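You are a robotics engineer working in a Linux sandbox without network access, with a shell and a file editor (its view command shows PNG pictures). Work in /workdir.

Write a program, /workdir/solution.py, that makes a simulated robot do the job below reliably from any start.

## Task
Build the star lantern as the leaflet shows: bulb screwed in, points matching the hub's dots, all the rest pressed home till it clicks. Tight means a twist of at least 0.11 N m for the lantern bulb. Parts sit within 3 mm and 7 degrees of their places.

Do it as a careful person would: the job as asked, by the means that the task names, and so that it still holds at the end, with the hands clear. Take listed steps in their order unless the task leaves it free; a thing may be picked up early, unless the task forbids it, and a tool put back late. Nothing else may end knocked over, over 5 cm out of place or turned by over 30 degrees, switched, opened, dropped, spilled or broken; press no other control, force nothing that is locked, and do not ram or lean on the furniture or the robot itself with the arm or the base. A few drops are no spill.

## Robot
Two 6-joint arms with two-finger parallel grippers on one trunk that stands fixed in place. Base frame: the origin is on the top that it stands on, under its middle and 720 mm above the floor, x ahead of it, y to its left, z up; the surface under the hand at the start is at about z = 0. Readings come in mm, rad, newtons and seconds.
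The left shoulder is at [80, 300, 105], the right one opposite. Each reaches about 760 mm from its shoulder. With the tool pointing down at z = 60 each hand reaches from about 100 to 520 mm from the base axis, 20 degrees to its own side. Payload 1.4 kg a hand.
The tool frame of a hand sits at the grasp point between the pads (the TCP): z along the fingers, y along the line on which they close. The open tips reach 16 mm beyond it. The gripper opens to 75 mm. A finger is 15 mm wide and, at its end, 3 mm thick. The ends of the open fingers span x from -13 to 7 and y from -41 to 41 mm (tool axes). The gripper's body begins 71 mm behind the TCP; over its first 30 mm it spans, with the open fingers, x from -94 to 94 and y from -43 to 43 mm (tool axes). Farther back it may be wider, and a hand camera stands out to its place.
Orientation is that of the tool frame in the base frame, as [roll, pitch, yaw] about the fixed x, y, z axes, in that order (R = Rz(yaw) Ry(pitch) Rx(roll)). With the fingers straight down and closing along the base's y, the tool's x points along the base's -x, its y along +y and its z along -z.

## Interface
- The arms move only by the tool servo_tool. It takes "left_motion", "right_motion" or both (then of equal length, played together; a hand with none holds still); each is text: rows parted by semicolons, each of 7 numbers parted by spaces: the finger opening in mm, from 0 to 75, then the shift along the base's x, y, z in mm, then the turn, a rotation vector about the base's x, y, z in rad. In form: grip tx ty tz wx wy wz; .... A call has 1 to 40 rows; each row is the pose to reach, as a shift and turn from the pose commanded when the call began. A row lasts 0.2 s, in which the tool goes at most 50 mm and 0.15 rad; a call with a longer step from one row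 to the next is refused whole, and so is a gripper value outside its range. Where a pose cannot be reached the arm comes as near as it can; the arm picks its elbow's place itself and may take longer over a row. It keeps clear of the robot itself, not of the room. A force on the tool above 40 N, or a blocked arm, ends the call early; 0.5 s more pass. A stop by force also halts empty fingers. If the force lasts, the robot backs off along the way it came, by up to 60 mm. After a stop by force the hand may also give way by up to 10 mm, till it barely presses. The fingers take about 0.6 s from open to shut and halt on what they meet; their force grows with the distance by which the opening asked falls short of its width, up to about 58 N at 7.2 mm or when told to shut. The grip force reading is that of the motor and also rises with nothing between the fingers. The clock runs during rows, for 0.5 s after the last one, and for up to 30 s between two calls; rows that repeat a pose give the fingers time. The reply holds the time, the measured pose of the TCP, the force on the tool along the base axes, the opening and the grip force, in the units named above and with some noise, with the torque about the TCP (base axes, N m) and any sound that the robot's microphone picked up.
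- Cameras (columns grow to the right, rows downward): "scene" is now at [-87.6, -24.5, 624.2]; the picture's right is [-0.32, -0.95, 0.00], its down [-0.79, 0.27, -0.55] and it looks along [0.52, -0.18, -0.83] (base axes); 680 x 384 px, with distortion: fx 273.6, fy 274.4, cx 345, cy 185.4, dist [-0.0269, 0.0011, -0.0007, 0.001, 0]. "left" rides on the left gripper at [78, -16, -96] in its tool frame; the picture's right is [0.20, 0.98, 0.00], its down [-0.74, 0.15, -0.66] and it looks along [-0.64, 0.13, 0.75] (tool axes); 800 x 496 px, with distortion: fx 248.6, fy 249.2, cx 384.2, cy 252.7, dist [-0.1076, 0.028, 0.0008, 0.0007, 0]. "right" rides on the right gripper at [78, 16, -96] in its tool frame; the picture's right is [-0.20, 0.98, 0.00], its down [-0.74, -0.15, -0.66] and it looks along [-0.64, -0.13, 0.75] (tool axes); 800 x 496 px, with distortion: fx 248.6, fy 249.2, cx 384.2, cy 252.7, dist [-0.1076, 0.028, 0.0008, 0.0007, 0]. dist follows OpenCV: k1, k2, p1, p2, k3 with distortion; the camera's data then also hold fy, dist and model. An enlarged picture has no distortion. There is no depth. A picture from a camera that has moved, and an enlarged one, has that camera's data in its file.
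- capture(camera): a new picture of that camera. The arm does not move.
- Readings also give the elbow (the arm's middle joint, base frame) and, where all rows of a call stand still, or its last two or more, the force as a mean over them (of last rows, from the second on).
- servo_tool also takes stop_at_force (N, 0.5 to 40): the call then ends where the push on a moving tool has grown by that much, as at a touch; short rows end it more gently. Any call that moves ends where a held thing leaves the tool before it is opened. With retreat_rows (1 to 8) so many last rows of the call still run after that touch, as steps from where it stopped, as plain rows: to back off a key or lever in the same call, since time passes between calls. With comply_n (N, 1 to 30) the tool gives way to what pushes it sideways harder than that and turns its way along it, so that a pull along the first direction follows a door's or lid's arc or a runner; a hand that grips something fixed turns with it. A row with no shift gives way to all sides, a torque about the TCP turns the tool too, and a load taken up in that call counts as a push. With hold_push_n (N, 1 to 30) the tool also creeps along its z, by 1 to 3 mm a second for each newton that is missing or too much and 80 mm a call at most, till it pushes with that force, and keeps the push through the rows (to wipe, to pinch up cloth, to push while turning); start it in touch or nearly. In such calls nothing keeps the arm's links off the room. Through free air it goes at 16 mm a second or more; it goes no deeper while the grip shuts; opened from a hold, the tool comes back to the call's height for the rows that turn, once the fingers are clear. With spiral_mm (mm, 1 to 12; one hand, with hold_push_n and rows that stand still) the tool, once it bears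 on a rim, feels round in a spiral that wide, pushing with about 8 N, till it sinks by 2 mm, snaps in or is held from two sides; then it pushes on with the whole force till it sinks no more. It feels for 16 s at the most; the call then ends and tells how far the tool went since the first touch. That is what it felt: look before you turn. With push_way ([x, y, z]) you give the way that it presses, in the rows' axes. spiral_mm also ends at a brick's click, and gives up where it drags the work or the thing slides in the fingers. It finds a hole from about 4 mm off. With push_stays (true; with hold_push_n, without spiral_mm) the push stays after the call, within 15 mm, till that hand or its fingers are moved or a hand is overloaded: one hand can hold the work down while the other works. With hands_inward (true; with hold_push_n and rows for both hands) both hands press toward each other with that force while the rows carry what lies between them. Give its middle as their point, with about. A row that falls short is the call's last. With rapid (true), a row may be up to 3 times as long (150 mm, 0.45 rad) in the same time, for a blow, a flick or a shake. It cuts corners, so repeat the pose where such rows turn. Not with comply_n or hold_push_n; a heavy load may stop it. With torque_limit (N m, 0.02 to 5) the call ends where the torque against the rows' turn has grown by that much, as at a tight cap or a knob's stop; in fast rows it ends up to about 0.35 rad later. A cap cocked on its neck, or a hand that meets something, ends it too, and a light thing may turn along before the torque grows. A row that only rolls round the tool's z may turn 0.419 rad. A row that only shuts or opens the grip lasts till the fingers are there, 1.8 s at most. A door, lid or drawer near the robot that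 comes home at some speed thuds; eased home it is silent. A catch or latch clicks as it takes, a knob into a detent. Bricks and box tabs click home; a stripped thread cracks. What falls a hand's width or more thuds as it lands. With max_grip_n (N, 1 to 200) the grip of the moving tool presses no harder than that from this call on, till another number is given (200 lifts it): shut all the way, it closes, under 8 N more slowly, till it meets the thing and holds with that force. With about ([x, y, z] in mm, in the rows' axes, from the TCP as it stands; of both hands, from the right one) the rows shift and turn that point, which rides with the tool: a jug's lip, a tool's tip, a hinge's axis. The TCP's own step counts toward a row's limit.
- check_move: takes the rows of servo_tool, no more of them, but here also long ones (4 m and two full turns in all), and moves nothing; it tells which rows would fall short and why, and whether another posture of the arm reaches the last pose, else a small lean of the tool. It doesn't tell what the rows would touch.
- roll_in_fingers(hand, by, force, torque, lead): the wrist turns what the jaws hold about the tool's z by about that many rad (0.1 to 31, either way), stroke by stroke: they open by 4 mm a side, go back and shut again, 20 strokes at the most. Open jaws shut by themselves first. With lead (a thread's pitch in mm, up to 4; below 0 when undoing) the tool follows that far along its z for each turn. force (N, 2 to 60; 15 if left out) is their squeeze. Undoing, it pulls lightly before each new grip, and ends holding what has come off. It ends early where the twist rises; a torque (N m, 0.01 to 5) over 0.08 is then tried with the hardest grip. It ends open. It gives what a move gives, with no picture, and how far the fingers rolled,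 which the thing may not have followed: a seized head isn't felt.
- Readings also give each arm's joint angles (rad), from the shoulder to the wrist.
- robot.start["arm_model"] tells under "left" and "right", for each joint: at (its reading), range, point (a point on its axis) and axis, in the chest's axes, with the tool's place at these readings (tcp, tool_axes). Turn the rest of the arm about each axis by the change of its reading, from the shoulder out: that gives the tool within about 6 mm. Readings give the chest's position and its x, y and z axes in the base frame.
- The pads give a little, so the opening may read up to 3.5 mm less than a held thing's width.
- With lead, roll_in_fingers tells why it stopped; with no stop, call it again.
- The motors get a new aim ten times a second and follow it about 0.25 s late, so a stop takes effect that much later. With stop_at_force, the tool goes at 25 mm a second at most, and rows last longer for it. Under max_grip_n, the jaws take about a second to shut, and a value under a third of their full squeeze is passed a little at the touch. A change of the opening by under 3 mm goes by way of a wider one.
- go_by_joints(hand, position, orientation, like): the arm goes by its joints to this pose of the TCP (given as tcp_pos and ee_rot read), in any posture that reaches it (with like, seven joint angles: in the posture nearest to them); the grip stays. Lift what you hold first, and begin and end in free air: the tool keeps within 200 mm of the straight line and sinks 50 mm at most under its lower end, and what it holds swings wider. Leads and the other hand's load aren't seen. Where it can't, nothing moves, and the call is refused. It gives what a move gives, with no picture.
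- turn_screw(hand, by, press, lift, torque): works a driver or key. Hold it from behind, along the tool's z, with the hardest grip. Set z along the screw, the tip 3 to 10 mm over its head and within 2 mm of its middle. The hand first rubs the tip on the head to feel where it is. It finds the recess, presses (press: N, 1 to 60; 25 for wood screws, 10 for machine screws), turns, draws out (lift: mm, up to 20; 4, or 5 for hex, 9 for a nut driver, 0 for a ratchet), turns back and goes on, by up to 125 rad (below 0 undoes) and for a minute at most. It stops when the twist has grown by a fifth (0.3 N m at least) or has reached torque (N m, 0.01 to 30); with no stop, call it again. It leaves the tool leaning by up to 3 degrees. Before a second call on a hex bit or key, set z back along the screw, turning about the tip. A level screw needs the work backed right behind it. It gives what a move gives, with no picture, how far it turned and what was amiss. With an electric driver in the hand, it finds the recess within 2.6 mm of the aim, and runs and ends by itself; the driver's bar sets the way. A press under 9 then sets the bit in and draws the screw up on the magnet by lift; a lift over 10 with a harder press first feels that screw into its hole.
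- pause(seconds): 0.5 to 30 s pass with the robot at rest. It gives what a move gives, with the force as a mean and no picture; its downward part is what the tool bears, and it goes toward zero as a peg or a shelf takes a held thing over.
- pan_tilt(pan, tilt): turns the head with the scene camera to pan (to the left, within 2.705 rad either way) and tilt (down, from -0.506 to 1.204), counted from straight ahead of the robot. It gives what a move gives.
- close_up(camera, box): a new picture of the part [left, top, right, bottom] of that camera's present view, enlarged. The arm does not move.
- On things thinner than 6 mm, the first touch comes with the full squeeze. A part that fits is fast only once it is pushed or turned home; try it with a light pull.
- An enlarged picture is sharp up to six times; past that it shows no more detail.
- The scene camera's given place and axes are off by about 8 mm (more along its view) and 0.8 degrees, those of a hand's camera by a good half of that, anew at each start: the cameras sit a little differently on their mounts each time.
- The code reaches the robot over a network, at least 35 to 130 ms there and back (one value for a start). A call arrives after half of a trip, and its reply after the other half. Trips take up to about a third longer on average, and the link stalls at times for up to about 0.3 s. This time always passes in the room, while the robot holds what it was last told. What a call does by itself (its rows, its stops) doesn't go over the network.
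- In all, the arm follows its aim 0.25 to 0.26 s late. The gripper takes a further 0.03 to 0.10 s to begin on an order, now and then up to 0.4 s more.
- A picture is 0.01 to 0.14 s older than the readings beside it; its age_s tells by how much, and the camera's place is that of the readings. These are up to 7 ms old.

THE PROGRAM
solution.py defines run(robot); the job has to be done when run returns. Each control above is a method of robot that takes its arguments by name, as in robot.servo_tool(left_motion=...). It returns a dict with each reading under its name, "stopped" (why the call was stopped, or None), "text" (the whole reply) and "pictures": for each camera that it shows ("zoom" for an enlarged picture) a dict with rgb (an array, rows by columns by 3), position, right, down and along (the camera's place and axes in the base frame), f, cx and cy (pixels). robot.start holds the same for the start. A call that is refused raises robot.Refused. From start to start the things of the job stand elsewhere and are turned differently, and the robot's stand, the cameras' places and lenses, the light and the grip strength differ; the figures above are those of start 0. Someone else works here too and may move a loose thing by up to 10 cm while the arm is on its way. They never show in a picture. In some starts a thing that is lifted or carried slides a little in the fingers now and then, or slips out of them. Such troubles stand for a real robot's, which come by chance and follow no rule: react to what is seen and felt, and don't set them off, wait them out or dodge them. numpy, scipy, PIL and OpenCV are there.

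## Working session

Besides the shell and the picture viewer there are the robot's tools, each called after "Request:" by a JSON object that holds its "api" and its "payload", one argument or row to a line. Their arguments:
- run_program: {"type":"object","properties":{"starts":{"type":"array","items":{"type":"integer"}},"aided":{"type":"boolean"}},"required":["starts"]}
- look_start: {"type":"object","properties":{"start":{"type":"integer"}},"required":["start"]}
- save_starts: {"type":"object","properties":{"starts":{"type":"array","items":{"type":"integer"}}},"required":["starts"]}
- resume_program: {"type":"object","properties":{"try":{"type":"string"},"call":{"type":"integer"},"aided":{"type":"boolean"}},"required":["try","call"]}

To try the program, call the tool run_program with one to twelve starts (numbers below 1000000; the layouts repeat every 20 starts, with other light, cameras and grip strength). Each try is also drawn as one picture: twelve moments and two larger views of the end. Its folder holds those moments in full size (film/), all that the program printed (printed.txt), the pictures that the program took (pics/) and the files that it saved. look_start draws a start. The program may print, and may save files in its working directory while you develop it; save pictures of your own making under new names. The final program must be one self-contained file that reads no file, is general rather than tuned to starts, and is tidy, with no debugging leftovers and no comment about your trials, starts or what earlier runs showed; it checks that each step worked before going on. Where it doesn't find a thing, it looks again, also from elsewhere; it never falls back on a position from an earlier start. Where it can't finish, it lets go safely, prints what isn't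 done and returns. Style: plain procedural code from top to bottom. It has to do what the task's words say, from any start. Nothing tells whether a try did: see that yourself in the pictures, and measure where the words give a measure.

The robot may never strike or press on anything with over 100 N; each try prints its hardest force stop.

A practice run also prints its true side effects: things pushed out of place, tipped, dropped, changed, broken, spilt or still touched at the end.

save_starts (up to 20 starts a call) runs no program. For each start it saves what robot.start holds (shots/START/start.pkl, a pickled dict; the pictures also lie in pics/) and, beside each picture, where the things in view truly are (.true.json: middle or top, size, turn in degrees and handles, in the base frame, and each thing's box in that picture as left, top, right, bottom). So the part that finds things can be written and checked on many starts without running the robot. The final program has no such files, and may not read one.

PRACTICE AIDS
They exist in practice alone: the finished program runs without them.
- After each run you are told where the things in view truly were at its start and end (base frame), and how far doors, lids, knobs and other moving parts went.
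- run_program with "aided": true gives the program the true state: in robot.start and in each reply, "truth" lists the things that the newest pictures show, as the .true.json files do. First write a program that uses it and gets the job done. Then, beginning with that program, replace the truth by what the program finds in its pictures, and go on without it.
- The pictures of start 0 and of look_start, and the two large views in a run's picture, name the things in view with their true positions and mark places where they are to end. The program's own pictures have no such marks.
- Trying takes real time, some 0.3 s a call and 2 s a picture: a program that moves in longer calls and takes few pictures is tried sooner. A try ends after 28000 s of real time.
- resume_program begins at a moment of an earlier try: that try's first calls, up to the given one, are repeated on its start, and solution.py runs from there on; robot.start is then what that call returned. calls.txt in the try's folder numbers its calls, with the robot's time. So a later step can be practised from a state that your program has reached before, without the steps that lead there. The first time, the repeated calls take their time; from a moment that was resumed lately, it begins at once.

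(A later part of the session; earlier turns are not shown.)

```bash
cd /workdir/dev; ls; wc -l *.py; cat g2_mount.py
```

```text
T_hanging loop.pkl
T_lantern bulb.pkl
T_lantern dome.pkl
T_locking ring.pkl
T_red star point.pkl
T_short battery.pkl
T_tassel.pkl
T_yellow star point.pkl
_t.py
a_geo.py
ana_fric.py
b_kit.py
build.py
c_vis.py
d_arm.py
dbg.py
e1.py
e2.py
e3.py
e4.py
e5.py
e6.py
e7.py
e_find.py
edit.py
f_plan.py
fit_arm.py
fit_fing.py
fit_hub.py
fit_parts.py
g2_mount.py
g_skills.py
h_main.py
hooks.py
hubfit.pkl
lv.py
m.py
mont.py
old1
old2
ov.py
r
rep.sh
seg.sh
sf.py
shapes.py
t1.py
t_find.py
t_maps.py
t_move.py
t_ortho.py
t_plan.py
t_seat.py
t_tas.py
truth.py
x1.py
x2.py
x3.py
x4.py
xl.py
xlib.py
    32 _t.py
   144 a_geo.py
    34 ana_fric.py
   144 b_kit.py
    14 build.py
   187 c_vis.py
   304 d_arm.py
    59 dbg.py
    21 e1.py
    44 e2.py
    28 e3.py
    22 e4.py
    17 e5.py
    49 e6.py
    13 e7.py
   228 e_find.py
     4 edit.py
   302 f_plan.py
    20 fit_arm.py
    23 fit_fing.py
     9 fit_hub.py
    19 fit_parts.py
   301 g2_mount.py
   346 g_skills.py
   109 h_main.py
    88 hooks.py
    14 lv.py
    11 m.py
    10 mont.py
    16 ov.py
    25 sf.py
    56 shapes.py
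    14 t1.py
    22 t_find.py
    10 t_maps.py
    16 t_move.py
    27 t_ortho.py
    35 t_plan.py
    15 t_seat.py
    18 t_tas.py
     7 truth.py
     6 x1.py
    28 x2.py
    42 x3.py
   111 x4.py
    40 xl.py
    60 xlib.py
  3144 total
from g_skills import *
# ---------------------------------------------------------------- mounting a part
# While a hand works at the star, job["star"] is the star's pose as that hand's camera last saw it.

# For each kind: how far above its seat it first meets the star, the radius of its joint (below 0 where the part has the
# hole), the tilt with which it is felt in, and the bearings along which it may slide.
ANY_WAY = (0, 135, 270, 45, 180, 315, 90, 225)
JOINT = {"bulb": (7.8, 5, 10, ANY_WAY), "battery": (9.7, 6, 12, ANY_WAY), "ring": (7.3, -32, 4, ANY_WAY),
         "dome": (17, -36, 4, ANY_WAY), "tassel": (5.5, -3.6, 12, (45, -45)), "loop": (5.5, -3.6, 12, (45, -135, -45, 135)),
         **{kind: (7.5, -3, 11, (0,)) for kind in ("red point", "yellow point", "green point")}}
CHARMS = ("tassel", "loop")


def joint_of(kind):
    """The point of a part that has to meet its seat."""
    return np.array([-9.4, 0, 5.3] if "point" in kind else [0, 0, 0], float)


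def carrier(job, seat):
    """The point on whose tip a seat lies."""
    return min((part for part in job["parts"] if part["state"] == "mounted" and "point" in part["kind"]),
               key=lambda part: norm(apply(part["seat"], [64, 0, 16]) - seat[:3, 3]))


def true_seat(job, part):
    """The part's seat in the base frame. Those on the points' tips move with the points' play."""
    if part["kind"] in CHARMS:
        point = carrier(job, part["seat"])
        return job["star"] @ point["pose"] @ inv(point["seat"]) @ part["seat"]
    return job["star"] @ part["seat"]


def off_seat(job, part):
    """How far a part is from its seat: the shift of its joint, and the turn in degrees."""
    kind, pose, base = part["kind"], pose_of(job, part), true_seat(job, part)
    turn = turn_between(base[:3, 2], pose[:3, 2]) if kind in ROUND else turn_of(pose @ inv(base))
    return apply(pose, joint_of(kind)) - apply(base, joint_of(kind)), np.degrees(turn)


def sight_star(job, view, about, covers):
    """Finds the star near where it was seen before, and tells whether it did."""
    mesh, star = star_mesh(job), job["star"]
    pose, quality, _ = refit(view, mesh, star, (3, 3, 2), 0.6, covers, (24, 12, 6, 4), about=about, prior=job["anchor"])
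    for a in np.arange(6) * math.pi / 3 if quality < 0.4 else ():
        guess = shift(7 * math.cos(a), 7 * math.sin(a)) @ star
        other, better, _ = refit(view, mesh, guess, (4, 4, 2), (0.6, 0.6, 2), covers, (24, 12, 6, 4), about=about, prior=job["anchor"])
        pose, quality = (other, better) if better > quality + 0.05 else (pose, quality)
    dbg_note("star", "%.2f" % quality, (apply(pose, about) - apply(job["anchor"], about)).round(1), np.degrees(turn_of(pose @ inv(job["anchor"]))).round(1))
    job["star"] = pose if quality > 0.25 else star
    return quality > 0.25


def sight_seat(job, part, span=28):
    """Sees the held part and the star in one picture, and tells whether both are there."""
    if not still_held(job, part):
        return False
    kind, hand = part["kind"], part["hand"]
    about = apply(part["seat"], joint_of(kind))
    shown = [apply(pose_of(job, part), MESH[kind]["points"]), apply(job["star"], about) + [[x, y, 0] for x in (-span, span) for y in (-span, span)]]
    if kind in CHARMS:
        point = carrier(job, part["seat"])
        shown.append(apply(job["star"] @ point["pose"], MESH[point["kind"]]["points"]))
    view = look(job, hand, np.vstack(shown), 5)
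    sight_held(job, view, part, [(star_mesh(job), job["star"])])
    covers = robot_cover(job, view) + [(MESH[kind], pose_of(job, part))]
    if not sight_star(job, view, about, covers):
        return False
    if kind in CHARMS:
        pose, quality, _ = refit(view, MESH[point["kind"]], job["star"] @ point["pose"], (0.4, 0.4, 0.2), (0.2, 0.2, 2), covers,
                                 (24, 12, 6, 4), about=joint_of(point["kind"]), prior=job["star"] @ point["seat"])
        dbg_note("carrier", "%.2f" % quality, np.degrees(turn_of(inv(point["seat"]) @ inv(job["star"]) @ pose)).round(1))
        point["pose"] = inv(job["star"]) @ pose if quality > 0.3 else point["pose"]
    return True


def tilted(part, base, way, along, height, tilt):
    """The part's pose over its entry, shifted along a way and tilted about the edge that is to catch."""
    entry, radius = JOINT[part["kind"]][:2]
    pivot = apply(base, joint_of(part["kind"])) + radius * way
    turn = np.cross(UP, way) * math.radians(tilt) * np.sign(radius)
    return shift(*(way * along + UP * (entry + height))) @ turned(base, turn, pivot)


def ways_in(job, part):
    """The ways along which the part can be felt in, each with its tilt; the best first."""
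    hand, kind, base = part["hand"], part["kind"], true_seat(job, part)
    _, radius, full, bearings = JOINT[kind]
    heights = height_map(job, hand)
    points = gripper_points(hand, round(part["width"]), round(part["width"]), 1)
    if radius > 0:
        points = np.vstack([points, apply(part["pose"], MESH[kind]["points"][MESH[kind]["points"][:, 2] > 15] * [1.3, 1.3, 1])])
    for share in (1, 0.6, 0.3, 0):
        ways = []
        for bearing in bearings:
            way = (base @ spin("z", bearing))[:3, 0]
            poses = [tilted(part, base, way, 0, height, share * full) @ inv(part["pose"]) for height in (-2, 9)]
            room = min(joint_room(true_joints(hand, T, job["cal"])) for T in poses)
            if room > 0.03 and (share == 0 or clearance(heights, apply(hub_pose(job["cal"]) @ inv(job["star"]) @ poses[0], points)) > 0):
                ways.append((room < 0.15, way, share * full))
        if ways:
            return [(way, tilt) for _, way, tilt in sorted(ways, key=lambda way: way[0])]
    return []


def work_at(job, part, steps):
    """Takes the held part through steps of its own pose, the force on its joint and the rows for it. Then looks."""
    bear_on(job, part["hand"], [(pose @ inv(part["pose"]), force, rows) for pose, force, rows in steps],
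            apply(part["pose"], joint_of(part["kind"])))
    return sight_seat(job, part)


def feel_in(job, part, way, tilt, aside):
    """Lowers the tilted part beside its entry, slides it along till the edges meet, rights it and lets it sink. A point
    slides up to the hub's wall and is swept along it. aside shifts all this across the way."""
    kind, hand = part["kind"], part["hand"]
    radius = JOINT[kind][1]
    dip = abs(radius) * math.sin(math.radians(tilt))
    start = 3.0 if "point" in kind else -1.8 if abs(radius) < 5 else -2.5
    across = np.cross(UP, way)

    def pose(along, height, share=1.0, side=0.0):
        return shift(*across * (aside + side)) @ tilted(part, true_seat(job, part), way, along, height, share * tilt)

    move_to(job, hand, pose(start, 9) @ inv(part["pose"]), tries=0)
    if not sight_seat(job, part):
        return False
    move_to(job, hand, pose(start, 3) @ inv(part["pose"]), tolerance=1.0, mm=5.0)
    if not work_at(job, part, [(pose(start, -dip - 1), -0.5 * UP, 3), (pose(start, -dip - 1.5), -UP, 2)]):
        return False
    dbg_state_of(job, part, "touch", way, tilt)
    if "point" in kind:
        steps = [(pose(-2, -1), -1.5 * way - 0.5 * UP, 6)]
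        steps += [(pose(-1, -2.5, 1, 2 * s), s * across - 0.6 * way - 1.2 * UP, 4) for s in (0.7, -0.9, 1.2, -1.0, 0.3)]
        return work_at(job, part, steps + [(pose(0, -3, 0.5), -1.5 * UP, 3), (pose(0, -4, 0), -2 * UP, 3), (pose(0, -5, 0), -2 * UP, 2)])
    return work_at(job, part, [(pose(0, -2 * dip - 0.5), 1.5 * way - UP, 6), (pose(0, -2 * dip - 0.5, 0.5), 1.5 * way - UP, 4),
                               (pose(0, -3, 0), way - UP, 4), (pose(0, -4, 0), -2 * UP, 4)])


def wiggle(job, part):
    """Rubs the part round and round on its entry, so that one that has only just caught goes in."""
    base = true_seat(job, part)
    sides = [np.array([math.cos(a), math.sin(a), 0]) * min(1.0, 0.5 + a / 12) for a in np.arange(16) * math.pi / 4]
    low = JOINT[part["kind"]][0] - 4
    return work_at(job, part, [(shift(*side + low * UP) @ base, 1.4 * side - 2 * UP, 1) for side in sides] +
                   [(shift(z=low) @ base, -2.5 * UP, 3)])


def has_sunk(job, part):
    off, _ = off_seat(job, part)
    return off[2] < JOINT[part["kind"]][0] - 2.5 and norm(off[:2]) < 3.5


def stays_put(job, part):
    """Whether the part is over its seat and stays there when it is pushed to either side."""
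    pose, places = pose_of(job, part), []
    if norm(off_seat(job, part)[0][:2]) > 3.5:
        return False
    for side in (1, -1):
        push = side * unit(tool(job, part["hand"])[:3, 1] * [1, 1, 0])
        if not work_at(job, part, [(shift(*3 * push) @ pose, 1.5 * push - 0.8 * UP, 4)]):
            return False
        places.append(off_seat(job, part)[0][:2])
    dbg_note("socket", places[0].round(1), places[1].round(1))
    return norm(places[0] - places[1]) < 2 and norm(places[0] + places[1]) < 7 and work_at(job, part, [(pose, -UP, 3)])


def press(job, part, forces, clicks):
    """Presses the part down, harder and harder, till it clicks."""
    T, point = true_seat(job, part) @ inv(part["pose"]), apply(part["pose"], joint_of(part["kind"]))
    for force in forces:
        if job["clicks"] == clicks and norm(off_seat(job, part)[0][:2]) < 4.5:
            bear_on(job, part["hand"], [(T, -force * UP, 3), (T, -force * UP, 1)], point)
            dbg_state_of(job, part, "press %d clicks %d" % (force, job["clicks"] - clicks))
    if job["clicks"] > clicks:
        bear_on(job, part["hand"], [(T, -5 * UP, 3)], point)
    return job["clicks"] > clicks


def grip_higher(job, part):
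    """Shifts the fingers up on a part that stands on its seat, so that their tips don't bear on what is under it."""
    hand = part["hand"]
    bear_on(job, hand, [(tool(job, hand), 0 * UP, 3)], UP)
    pose = pose_of(job, part)
    lowest = apply(inv(part["pose"]), [[-5, 0, 16], [7, 0, 16]])[:, 2].min()
    set_grip(job, hand, part["width"] + 5)
    move_to(job, hand, shift(z=np.clip(5.5 - lowest, 1.5, 4)) @ tool(job, hand), tolerance=1.0, mm=5.0)
    set_grip(job, hand, 0, max_grip_n=SQUEEZE)
    part["pose"] = inv(tool(job, hand)) @ pose
    dbg_note("higher", round(lowest, 1), gap(job, hand))
    return still_held(job, part)


def press_home(job, part, clicks):
    if "point" in part["kind"]:
        press(job, part, (4,), clicks)
        return True
    if part["kind"] in CHARMS:
        return press(job, part, (3, 8), clicks) or (grip_higher(job, part) and press(job, part, (4, 9, 15), clicks))
    return press(job, part, (3, 7, 12, 18, 26), clicks)


def sits_right(job, hand, part):
    """Looks at a part that has been let go on its seat."""
    kind, base = part["kind"], true_seat(job, part)
    view = look(job, hand, apply(base, MIDDLE[kind]), RADIUS[kind] + 35)
    covers = robot_cover(job, view) if view else []
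    if not view or not sight_star(job, view, apply(part["seat"], joint_of(kind)), covers + [(MESH[kind], base)]):
        return False
    base = true_seat(job, part)
    fits = [refit(view, EDGES[kind], guess, (1.5, 1.5, 1.5), 3, covers + [(star_mesh(job), job["star"])], (20, 10, 5), about=joint_of(kind))
            for guess in (base, shift(z=JOINT[kind][0]) @ base)]
    part["pose"], quality, _ = max(fits, key=lambda fit: fit[1])
    off, turn = off_seat(job, part)
    dbg_note("RESULT", kind, "%.2f %.2f" % (fits[0][1], fits[1][1]), off.round(1), turn.round(1))
    return quality > 0.25 and norm(off) < 4 and norm(turn) < 5


def screw_in(job, hand):
    """Turns the bulb, which stands in its socket, clockwise stroke by stroke, bearing down so that the hub stays between
    its pins. The strokes' grip is so light that it slips once the bulb is home; then a firm grip tightens it till the
    twist is 0.3 N m above that of a free stroke."""
    def pose(yaw, height=41.0):
        return job["star"] @ shift(z=height) @ spin("z", yaw) @ DOWN @ shift(-1)

    def yaw_now():
        return middle + wrap(yaw_of(inv(job["star"]) @ tool(job, hand) @ inv(DOWN)) - middle)

    def twist():
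        return job["reading"][hand + "_moment"][2]

    way = job["star"][:2, 3] - shoulder(hand)[:2]
    middle = math.degrees(math.atan2(way[1], way[0])) - yaw_of(job["star"])
    yaws = [yaw for yaw in middle + np.arange(-95, 96, 5) if joint_room(true_joints(hand, pose(yaw), job["cal"])) > 0.08]
    if len(yaws) < 10 or not travel(job, hand, true_joints(hand, raised(job, hand, pose(yaws[-1]), 40), job["cal"]), 34):
        return False
    view = look(job, hand, job["star"][:3, 3], 70)
    sight_star(job, view, np.zeros(3), robot_cover(job, view))
    turned_by, twists, tight = 0.0, [0.13], False
    while turned_by < 1900 and move_to(job, hand, pose(yaws[-1])):
        low = (inv(job["star"]) @ tool(job, hand))[2, 3] - 5.5
        if turned_by > 1050 or twists[-1] > min(twists) + 0.08:
            set_grip(job, hand, 0, max_grip_n=200)
            for k, yaw in enumerate(yaw_now() - 2.5 * np.arange(1, 19)):
                bear_on(job, hand, [(pose(yaw, low), -0.5 * UP, 2), (pose(yaw, low), -0.5 * UP, 1)], UP)
                tight = twist() > min(twists) + 0.3
                dbg_note("twist", tight, round(yaws[-1] - yaw_now(), 1), job["reading"][hand + "_moment"], tbulb())
                if tight or k > 5 and twist() < min(twists) + 0.06:
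                    break
            bear_on(job, hand, [(tool(job, hand), 0 * UP, 2)], UP)
            if tight:
                break
            set_grip(job, hand, 26)
        set_grip(job, hand, 0, max_grip_n=12)
        if abs(gap(job, hand) - 17.5) > 2.5:
            break
        first = yaw_now()
        stroke = np.linspace(first, yaws[0], 1 + math.ceil((first - yaws[0]) / 6.2))[1:]
        bear_on(job, hand, [(pose(yaw, low), -0.5 * UP, 1) for yaw in stroke], UP)
        turned_by += max(30.0, first - yaw_now())
        twists.append(float(np.clip(twist(), 0.05, 0.3)))
        dbg_note("turned", round(turned_by), gap(job, hand), job["reading"][hand + "_moment"], tbulb())
        bear_on(job, hand, [(tool(job, hand), 0 * UP, 2)], UP)
        set_grip(job, hand, 34)
        glide(job, hand, [true_joints(hand, pose(yaw), job["cal"]) for yaw in yaws if yaw > yaw_now()] or [joints(job, hand)])
    set_grip(job, hand, 34)
    rise(job, hand, 45)
    return tight


def mount(job, part, put, seat):
    """Brings the held part to its seat and makes it fast there. If that fails it may still be in the hand."""
    hand, kind, clicks = part["hand"], part["kind"], job["clicks"]
    part["seat"], job["star"], job["anchor"] = seat, hub_pose(job["cal"]), hub_pose(job["cal"])
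    ready = carry(job, part, job["star"] @ seat @ inv(part["pose"]), JOINT[kind][0] + 30) and sight_seat(job, part, 60)
    ways = ways_in(job, part) if ready else []
    job["anchor"] = job["star"]
    dbg_checkpoint(job, "hover " + kind)
    asides = (0, 0, 1.5, -1.5, 0, 3, -3) if len(ways) < 3 else (0, 0, 0, 0, 2, -2)
    for attempt, ((way, tilt), aside) in enumerate(zip(ways * 7, asides)):
        seen = feel_in(job, part, way, tilt, aside)
        dbg_state_of(job, part, "felt in")
        if seen and job["clicks"] == clicks and not has_sunk(job, part) and norm(off_seat(job, part)[0][:2]) < 4:
            seen = wiggle(job, part)
            dbg_state_of(job, part, "wiggled")
        if not seen and job["clicks"] == clicks:
            break
        if kind == "bulb":
            done = stays_put(job, part)
        else:
            done = (job["clicks"] > clicks or has_sunk(job, part) or stays_put(job, part)) and press_home(job, part, clicks)
        if held_part(job, hand) is not part:
            break
        if done:
            let_go(job, part, put["opening"])
            return sits_right(job, hand, part) or "point" not in kind
        rise(job, hand, 12 + 30 * (attempt % 2))
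        if attempt % 2 and not check_hold(job, part, first=True):
            break
    job["failures"].append((hand, put["goal"]))
    rise(job, hand, 30)
    return False
```

```bash
cd /workdir/dev; cat h_main.py; cat g_skills.py
```

```text
from g2_mount import *
# ---------------------------------------------------------------- the job

def loose_parts(job, kind=None):
    return [part for part in job["parts"] if part["state"] == "loose" and kind in (None, part["kind"])]


def look_closer(job, part):
    """Has the nearer hand look at a part for which there seems to be no way."""
    place = middle_of(part["kind"], part["pose"])
    hand = min(HANDS, key=lambda arm: norm(place - shoulder(arm)))
    part["looks"] = part.get("looks", 0) + 1
    if call_on(job, hand) and travel(job, hand, viewpoint(job, hand, place, 35 * (-1) ** part["looks"], 10, 30)):
        sight_loose(job, hand, part)


def next_move(job, kind, seat):
    """The plan for what has to be moved next: a part that is in the way, else one of the kind for the seat."""
    own = loose_parts(job, kind)
    hindering = [part for part in loose_parts(job) if in_the_way(job, part, kind, seat)]
    if len(hindering) == 1 and hindering[0]["kind"] == kind:
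        own, hindering = hindering, []
    for part in hindering:
        way = plan(job, part, dict(STEPS)[part["kind"]], aside=True)
        if way:
            return way
    return min(filter(None, (plan(job, part, seat) for part in own)), key=lambda way: way["cost"], default=None)


def fit_step(job, kind, seat):
    """Does one step of the leaflet."""
    for _ in range(20):
        if not loose_parts(job, kind) and not search(job, [kind]) and not loose_parts(job, kind):
            return False
        way = next_move(job, kind, seat)
        if way is None:
            dbg_note("NO PLAN", kind, [(middle_of(kind, part["pose"]).round(), part["pose"][2, :3].round(2)) for part in loose_parts(job, kind)])
            if min(part.get("looks", 0) for part in loose_parts(job, kind)) > 1:
                return False
            for part in loose_parts(job, kind):
                look_closer(job, part)
            continue
        part, pick, put = way["part"], way["pick"], way["put"]
        dbg_note("PLAN", part["kind"], pick["hand"], pick["key"], pick["lean"], "%.1f" % way["cost"], way["mounts"], put["part"][:3, 3].round(), put["part"][2, :3].round(1))
        if not take(job, part, pick):
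            continue
        symmetry = put["hold"] @ inv(pick["hold"])
        if not way["mounts"]:
            put_down(job, part, put, put["part"] @ symmetry)
        elif mount(job, part, put, seat @ symmetry):
            part.update(state="mounted", pose=seat, seat=seat)
            return kind != "bulb" or any(screw_in(job, pick["hand"]) for _ in range(2))
        if held_part(job, pick["hand"]):
            put_back(job, part)
    return False


def begin(robot):
    start = robot.start
    job = dict(robot=robot, reading=start, clicks=0, cal=np.zeros(41), doubts=first_doubts(), hub_found=False, parts=[],
               failures=[], mirages=[], scene_pose=given_pose(start["pictures"]["scene"]))
    for hand in HANDS:
        job[hand] = dict(grip=min(75.0, gap(job, hand)), lead=np.zeros(6), seen=False,
                         mount=inv(read_pose(start, hand)) @ given_pose(start["pictures"][hand]))
    return job


def prepare(job):
    if not find_hub(job):
        return "the hub was not found"
    look_round(job, KEY_COLOUR, ((-120, -200), (-120, 230), (-100, -480)))
    parking = {hand: choose_parking(job, hand) for hand in HANDS}
    for hand in HANDS:
        travel(job, hand, parking[hand])
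    for hand in HANDS:
        job[hand]["parking"] = parking[hand]
    for hand in HANDS:
        before = hub_pose(job["cal"])
        if not calibrate(job, hand):
            return "the %s hand's camera did not find the hub" % hand
        for part in job["parts"]:
            part["pose"] = hub_pose(job["cal"]) @ inv(before) @ part["pose"]
    search(job, KEY_COLOUR)
    return None


def build(job):
    """Does the leaflet's steps in their order, and tells what is not done."""
    trouble = prepare(job)
    if trouble:
        return trouble
    for number, (kind, seat) in enumerate(STEPS):
        if not fit_step(job, kind, seat):
            return "still to be fitted: " + ", ".join(kind for kind, _ in STEPS[number:])
    return None


def run(robot):
    job = begin(robot)
    try:
        trouble = build(job)
    except robot.Refused as refusal:
        trouble = "the robot refused a call (%s)" % refusal
    for hand in HANDS:
        if held_part(job, hand):
            put_back(job, held_part(job, hand))
        if "parking" in job[hand]:
            park(job, hand)
    print("Not done: " + trouble if trouble else "The lantern is built.")
from f_plan import *
# ---------------------------------------------------------------- going places

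def held_part(job, hand):
    return next((part for part in job["parts"] if part["state"] == "held" and part["hand"] == hand), None)


def miss(job, hand, T):
    """How far the fingertips are from where T wants them, a turn counting as it would at 40 mm."""
    now = tool(job, hand)
    return norm(apply(now, [0, 0, 12]) - apply(T, [0, 0, 12])) + 40 * norm(turn_of(T @ inv(now)))


def move_to(job, hand, T, grip=None, tolerance=2.0, tries=1, mm=25.0):
    """Goes straight to T, and makes up for what is missing so many times."""
    path = line_to(job, hand, T)
    if path is None or not glide(job, hand, path, grip, mm):
        return False
    for _ in range(tries):
        if not tolerance < miss(job, hand, T) < 12 or not glide(job, hand, path[-1:]):
            break
    dbg_note("moved, off by", (tool(job, hand)[:3, 3] - T[:3, 3]).round(1), np.degrees(turn_of(tool(job, hand) @ inv(T))).round(1))
    return miss(job, hand, T) < 8


def rise(job, hand, height, grip=None):
    path = line_to(job, hand, raised(job, hand, tool(job, hand), height))
    return path is not None and glide(job, hand, path, grip, 20.0)


def way_out(T):
    """Upward, as far as that lies along the pads of a tool at T."""
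    return unit(UP - T[2, 1] * T[:3, 1])


def draw_back(job, hand, height=45):
    """Takes the open fingers off a part."""
    T = tool(job, hand)
    path = line_to(job, hand, shift(*14 * way_out(T)) @ T) if abs(T[2, 1]) > 0.15 else None
    if path is not None:
        glide(job, hand, path, mm=10.0, ease=False)
    rise(job, hand, height - (tool(job, hand) - T)[2, 3])


def travel(job, hand, goal, grip=None):
    """Takes the hand, with what it holds, by a free way to the goal (joint angles)."""
    part = held_part(job, hand)
    load = apply(part["pose"], MESH[part["kind"]]["points"]) if part else np.zeros((0, 3))
    path = None if goal is None or joint_room(goal) < 0 else route(job, hand, goal, height_map(job, hand), load)
    if path is None or not glide(job, hand, path, grip):
        dbg_note("no way", hand, goal, path is None)
        return False
    if np.abs(joints(job, hand) - goal).max() > 0.025:
        dbg_note("late", (joints(job, hand) - goal).round(3))
        glide(job, hand, [goal])
    return np.abs(joints(job, hand) - goal).max() < 0.06


def park(job, hand):
    goal = job[hand]["parking"]
    return np.abs(joints(job, hand) - goal).max() < 0.08 or travel(job, hand, goal)


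def call_on(job, hand):
    """Gets the other hand out of this one's way."""
    return park(job, HANDS[hand == "left"])


# ---------------------------------------------------------------- calibrating and searching

def star_mesh(job):
    return join(HUB, *(moved(MESH[part["kind"]], part["pose"]) for part in job["parts"] if part["state"] == "mounted"))


def find_hub(job):
    for place in ((330, -130), (330, 130), (330, -330), (330, 330), (200, 0), (480, 0)):
        for pose in find_in(job, scene_view(job, (*place, 0), 640), "hub"):
            view = look(job, "scene", pose[:3, 3], 80)
            fits = [fit_resting(job, view, "hub", pose @ spin("z", 72 * k), ()) for k in range(5)]
            pose, _, known = max(fits, key=lambda fit: fit[1])
            job["cal"][HUB_PLACE] = *pose[:2, 3], math.radians(yaw_of(pose))
            job["hub_found"] = True
            pose, _, known = refit(view, HUB, pose, 15, 1)
            learn_from_hub(job, view, inv(view["pose"]) @ pose, known)
            return True
    return False


def sight_fingers(job, hand):
    """Learns how the hand's camera sits, from where it sees the fingers."""
    mesh, half = finger_mesh(gap(job, hand)), gap(job, hand) / 2
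    view = look(job, hand, apply(tool(job, hand), [[x, y, z] for x, z in ((0, 16), (7, -30)) for y in (-half, half)]), 18)
    to_camera = inv(view["pose"]) @ tool(job, hand)
    guesses = [frame(np.array(offset)) @ to_camera for offset in [(0, 0, 0)] + [(x, y, 0) for x in (-4, 4) for y in (-4, 4)]]
    stiff = spread(8, 0.8)
    seen, quality, known = max((fit_pose(view, mesh, T, stiff, (30, 16, 8, 4), prior=to_camera) for T in guesses), key=lambda fit: fit[1])
    dbg_fit(view, mesh, seen, (), quality)
    if quality > 0.3:
        learn(job, view, lambda cal: inv(camera_pose(view, cal)) @ true_tool(hand, view["joints"], cal), seen, known, False)
    dbg_note("fingers", hand, "%.2f" % quality, job["cal"][SEAT[hand]][:3].round(1), np.degrees(job["cal"][SEAT[hand]][3:]).round(2))
    return quality > 0.3


def sight_hub(job, hand):
    """Learns the arm's errors from where its camera sees the hub."""
    H = hub_pose(job["cal"])
    view = look(job, hand, H[:3, 3], 95)
    covers = robot_cover(job, view) if view else []
    for _, pose in match(view, "hub", [H], 50, covers, level=False) if view else ():
        pose, quality, known = refit(view, HUB, pose, 10, 4, covers, (24, 14, 7, 4))
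        dbg_note("hub", hand, "%.2f" % quality, (pose[:3, 3] - H[:3, 3]).round(1), np.degrees(turn_of(pose @ inv(H))).round(1))
        if quality > 0.45:
            learn_from_hub(job, view, inv(view["pose"]) @ pose, known)
            return True
    return False


def viewpoint(job, hand, place, bearing, lean, back):
    """Joint angles from which the hand's camera sees a place from behind the fingers. bearing counts from the way in
    which the place lies from the shoulder; the hand stays back by so much, or by more if it can't reach."""
    heights = height_map(job, hand)
    way = place[:2] - shoulder(hand)[:2]
    heading = math.degrees(math.atan2(way[1], way[0]))
    for short in range(0, 300, 20):
        T = (shift(place[0], place[1], 115) @ spin("z", heading) @ shift(-short) @ spin("y", -lean) @ spin("z", bearing) @
             shift(-back) @ DOWN)
        q = true_joints(hand, T, job["cal"])
        points = apply(T, gripper_points(hand, 75, 75, 25))
        if joint_room(q) > 0.08 and clearance(heights, points) > 15 and off_upper_arm(hand, q, points) > 40:
            return q
    return None


def calibrate(job, hand):
    call_on(job, hand)
    sights = 0
    for k, (bearing, lean, back) in enumerate(((0, 20, 40), (60, 10, 20), (-60, 10, 20), (0, 0, 150), (-25, 30, 0), (25, 5, 80))):
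        if sights < 4 and travel(job, hand, viewpoint(job, hand, hub_pose(job["cal"])[:3, 3], bearing, lean, back), 30 if k % 2 else 70):
            if k < 2 or not job[hand]["seen"]:
                job[hand]["seen"] |= sight_fingers(job, hand)
            sights += sight_hub(job, hand)
    return sights >= 2 and job[hand]["seen"]


def all_found(job, kinds):
    return not any(missing(job, kind) > 0 for kind in kinds)


def look_round(job, kinds, places):
    for x, y in places:
        if not all_found(job, kinds):
            take_stock(job, scene_view(job, apply(hub_pose(job["cal"]), [x, y, 0]), 620))


def search(job, kinds):
    """Looks over the table, with the head and then with the hands, till no part of these kinds is missing."""
    H = hub_pose(job["cal"])
    for hand in HANDS:
        park(job, hand)
    look_round(job, kinds, ((90, -170), (90, 230), (-170, -170), (-170, 230), (0, -430), (0, 470), (-250, -450), (280, 330)))
    for back, bearing in ((130, 0), (40, 45), (40, -45)):
        for x, y in ((0, -350), (-100, -500), (120, -480), (-280, -480), (-200, -250), (110, -170), (0, 400), (-200, 350), (200, 300), (-200, 0)):
            place = apply(H, [x, y, 0])
            hand = min(HANDS, key=lambda arm: norm(place - shoulder(arm)))
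            if not all_found(job, kinds) and call_on(job, hand) and travel(job, hand, viewpoint(job, hand, place, bearing, 10, back)):
                take_stock(job, look(job, hand, place, 170))
    return all_found(job, kinds)


# ---------------------------------------------------------------- taking a part and putting it down

SQUEEZE = 30


def forget(job, part):
    job["parts"] = [other for other in job["parts"] if other is not part]
    return False


def sight_loose(job, hand, part):
    """Finds a loose part anew with a hand's camera. One that is not near its place any more is forgotten."""
    kind, old = part["kind"], part["pose"]
    place = middle_of(kind, old)
    view = look(job, hand, place, RADIUS[kind] + 22)
    sure, pose = recognise(job, view, kind, place, 20, part) if view else (0, None)
    if sure < 0.43:
        view = look(job, hand, place, RADIUS[kind] + 130)
        pose = next(find_in(job, view, kind, part), None) if view else None
    if pose is None:
        job["mirages"].append((kind, place))
        return forget(job, part)
    part["pose"] = unspun(kind, old, pose)
    for other in doubles(job, kind, middle_of(kind, pose), part):
        if other["state"] == "loose":
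            forget(job, other)
    return True


def take(job, part, grasp):
    """Grips a loose part and lifts it. Gives False if it isn't in the hand; what was seen of it is then noted."""
    hand, kind = grasp["hand"], part["kind"]
    above = raised(job, hand, shift(*(way_out(grasp["goal"]) - UP) * 20) @ grasp["goal"], 55)
    if not (call_on(job, hand) and travel(job, hand, true_joints(hand, above, job["cal"]), grasp["opening"])):
        job["failures"].append((hand, grasp["goal"]))
        return False
    if not sight_loose(job, hand, part):
        return False
    (cost,), (goal,) = reach_costs(job, hand, np.array([settled(job, part) @ grasp["tool"]]), np.array([grasp["width"]]))
    more, opening = room_cost(job, hand, goal, grasp, height_map(job, hand, part)) if cost < math.inf else (0, None)
    change = norm(turn_of(goal @ inv(grasp["goal"])))
    dbg_note("seen from above", kind, (goal - grasp["goal"])[:3, 3].round(1), np.degrees(turn_of(goal @ inv(grasp["goal"]))).round(1), cost, more)
    if cost + more > grasp["cost"] + 5 or change > 0.35 or norm((goal - grasp["goal"])[:3, 3]) > 25:
        job["failures"].append((hand, grasp["goal"]))
        return False
    hold = inv(settled(job, part)) @ goal
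    out = way_out(goal)
    top = ((apply(settled(job, part), MESH[kind]["points"]) - apply(goal, [0, 0, 16])) @ out).max()
    for k, height in enumerate((np.clip(top + 4, 12, 24), 0, 0, 0)):
        if not move_to(job, hand, shift(*height * out) @ part["pose"] @ hold, opening, tries=2):
            break
        view = look(job, hand, middle_of(kind, part["pose"]), RADIUS[kind] + 8)
        fits = [fit_resting(job, view, kind, shift(*step * view["pose"][:3, 1]) @ part["pose"], robot_cover(job, view), (20, 10, 5), 3.0)
                for step in (0, -2.5, 2.5) if view]
        pose, quality, _ = max(fits, key=lambda fit: fit[1] + 0.03 * (fit is fits[0]), default=(None, 0, 0))
        if quality < 0.3:
            break
        part["pose"] = unspun(kind, part["pose"], pose)
        off = apply(inv(tool(job, hand)) @ shift(*height * out) @ part["pose"] @ hold, grasp["centre"]) - grasp["centre"]
        dbg_note("approach", round(height), "quality %.2f" % quality, "off", off.round(1))
        if height == 0 and (np.abs(off) < np.array([1.8, 2.4, 1.1]) + 0.6 * k).all():
            return grip(job, hand, part, grasp)
    job["failures"].append((hand, grasp["goal"]))
    draw_back(job, hand)
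    return False


def grip(job, hand, part, grasp):
    kind, origin = part["kind"], tool(job, hand)
    seen = inv(origin) @ part["pose"]
    opening = job[hand]["grip"]
    set_grip(job, hand, 0, max_grip_n=SQUEEZE)
    dbg_note("gripped", kind, gap(job, hand), job["reading"][hand + "_grasp_force"])
    if not -3.5 < gap(job, hand) - grasp["width"] < 1.8:
        set_grip(job, hand, opening)
        job["failures"].append((hand, grasp["goal"]))
        draw_back(job, hand)
        return False
    centre = apply(grasp["hold"], grasp["centre"])
    at = apply(seen, centre)
    if grasp["axis"] is None:
        turn = turn_between(seen[:3, :3] @ grasp["hold"][:3, 1], [0, 1, 0])
    else:
        axis = seen[:3, :3] @ grasp["axis"]
        turn = turn_between(axis, axis * [1, 0, 1])
    part.update(state="held", hand=hand, pose=shift(y=-at[1]) @ turned(seen, turn, at), centre=centre, width=gap(job, hand),
                origin=origin, opening=opening)
    rise(job, hand, 45)
    return check_hold(job, part, first=True)


def still_held(job, part):
    """Whether the fingers still have the part; if not, they open and it is forgotten."""
    if gap(job, part["hand"]) > part["width"] - 3.5:
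        return True
    dbg_note("LOST", part["kind"], gap(job, part["hand"]))
    set_grip(job, part["hand"], part["opening"])
    return forget(job, part)


def sight_held(job, view, part, covers=(), first=False):
    """Finds how the part sits in the fingers. After the first time it is taken to stay so, unless it has plainly slid
    down between the pads or swung about them."""
    kind, T = part["kind"], tool(job, part["hand"])
    mesh = EDGES[kind]
    old = T @ part["pose"]
    at = apply(old, part["centre"])
    covers = robot_cover(job, view) + list(covers)
    ray = unit(at - view["pose"][:3, 3])
    if first:
        pose, quality, _ = refit(view, mesh, old, (1.5, 0.6, 1.2), (1.2, 4, 1.2), covers, (20, 10, 5), T, part["centre"])
        pose = shift(*-0.5 * ray * (ray @ (apply(pose, part["centre"]) - at))) @ pose
    else:
        pose, quality = old, refit(view, mesh, old, 0.15, 0.2, covers, (4,), T, part["centre"])[1]
    if first or quality < 0.8 * part["quality"]:
        axes = turned(T, turn_between(T[:3, 2], -way_out(T)), at)
        guesses = [turned(old, T[:3, 1] * a, at) for a in np.radians([0, -8, 8, -16, 16, -28, 28])]
        kept, least = pose, quality + (0.03 if first else 0.1)
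        nudged = [shift(*step * view["pose"][:3, 1]) @ turned(old, T[:3, 1] * a, at) for step, a in ((0, 0), (-2, 0), (2, 0), (1.5, 0.1), (-1.5, -0.1))]
        for guess in nudged + [guess for _, guess in match(view, kind, guesses, 15, covers, level=False)[:4]]:
            prior = shift(*(at - apply(guess, part["centre"]))) @ guess
            slid, better, _ = refit(view, mesh, guess, (1, 0.5, 4), (1.2, 6, 1.2), covers, (24, 12, 6, 4), axes, part["centre"], prior)
            plain = np.linalg.norm(np.cross(apply(slid, mesh["points"]) - apply(kept, mesh["points"]), ray), axis=1).max() > 1.3
            if plain and better > least:
                pose, quality, least = slid, better, better
    change = inv(T) @ pose @ inv(part["pose"])
    dbg_note("held", kind, "%.2f" % quality, (apply(change, apply(inv(T), at)) - apply(inv(T), at)).round(1), np.degrees(turn_of(change)).round(1))
    part.update(pose=inv(T) @ unspun(kind, old, pose), quality=quality if first else part["quality"])


def check_hold(job, part, first=False):
    if not still_held(job, part):
        return False
    sight_held(job, look(job, part["hand"], apply(pose_of(job, part), MESH[part["kind"]]["points"]), 10), part, first=first)
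    return True


def carry(job, part, T, height):
    """Takes the held part to where the tool is so high above T."""
    hand = part["hand"]
    arrived = travel(job, hand, true_joints(hand, raised(job, hand, T, height), job["cal"]))
    if not arrived and still_held(job, part):
        arrived = travel(job, hand, true_joints(hand, raised(job, hand, T, height), job["cal"]))
    return still_held(job, part) and arrived


def let_go(job, part, opening):
    hand = part["hand"]
    bear_on(job, hand, [(tool(job, hand), 0 * UP, 3)], UP)
    part.update(state="loose", pose=pose_of(job, part))
    set_grip(job, hand, opening)
    draw_back(job, hand)


def set_down(job, part, T, opening):
    """Lowers the held part from above the tool's pose T till it bears on the ground, and lets go."""
    hand = part["hand"]
    move_to(job, hand, shift(z=5) @ T)
    bear_on(job, hand, [(T, 0 * UP, 3), (shift(z=-2) @ T, -1.2 * UP, 5)], apply(part["pose"], part["centre"]))
    let_go(job, part, opening)
    sight_loose(job, hand, part)


def put_down(job, part, put, goal):
    """Sets the held part down so that it rests at the goal."""
    if carry(job, part, goal @ inv(part["pose"]), 40) and check_hold(job, part):
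        T = goal @ inv(part["pose"])
        set_down(job, part, T if joint_room(true_joints(part["hand"], T, job["cal"])) > 0.02 else put["goal"], put["opening"])


def put_back(job, part):
    """Sets the held part down where it was taken; failing that, right under the hand."""
    if carry(job, part, part["origin"], 40):
        set_down(job, part, part["origin"], part["opening"])
    elif any(other is part for other in job["parts"]):
        points = apply(pose_of(job, part), MESH[part["kind"]]["points"])
        set_down(job, part, shift(z=-max(0.0, clearance(height_map(job, part["hand"]), points))) @ tool(job, part["hand"]), part["opening"])
```

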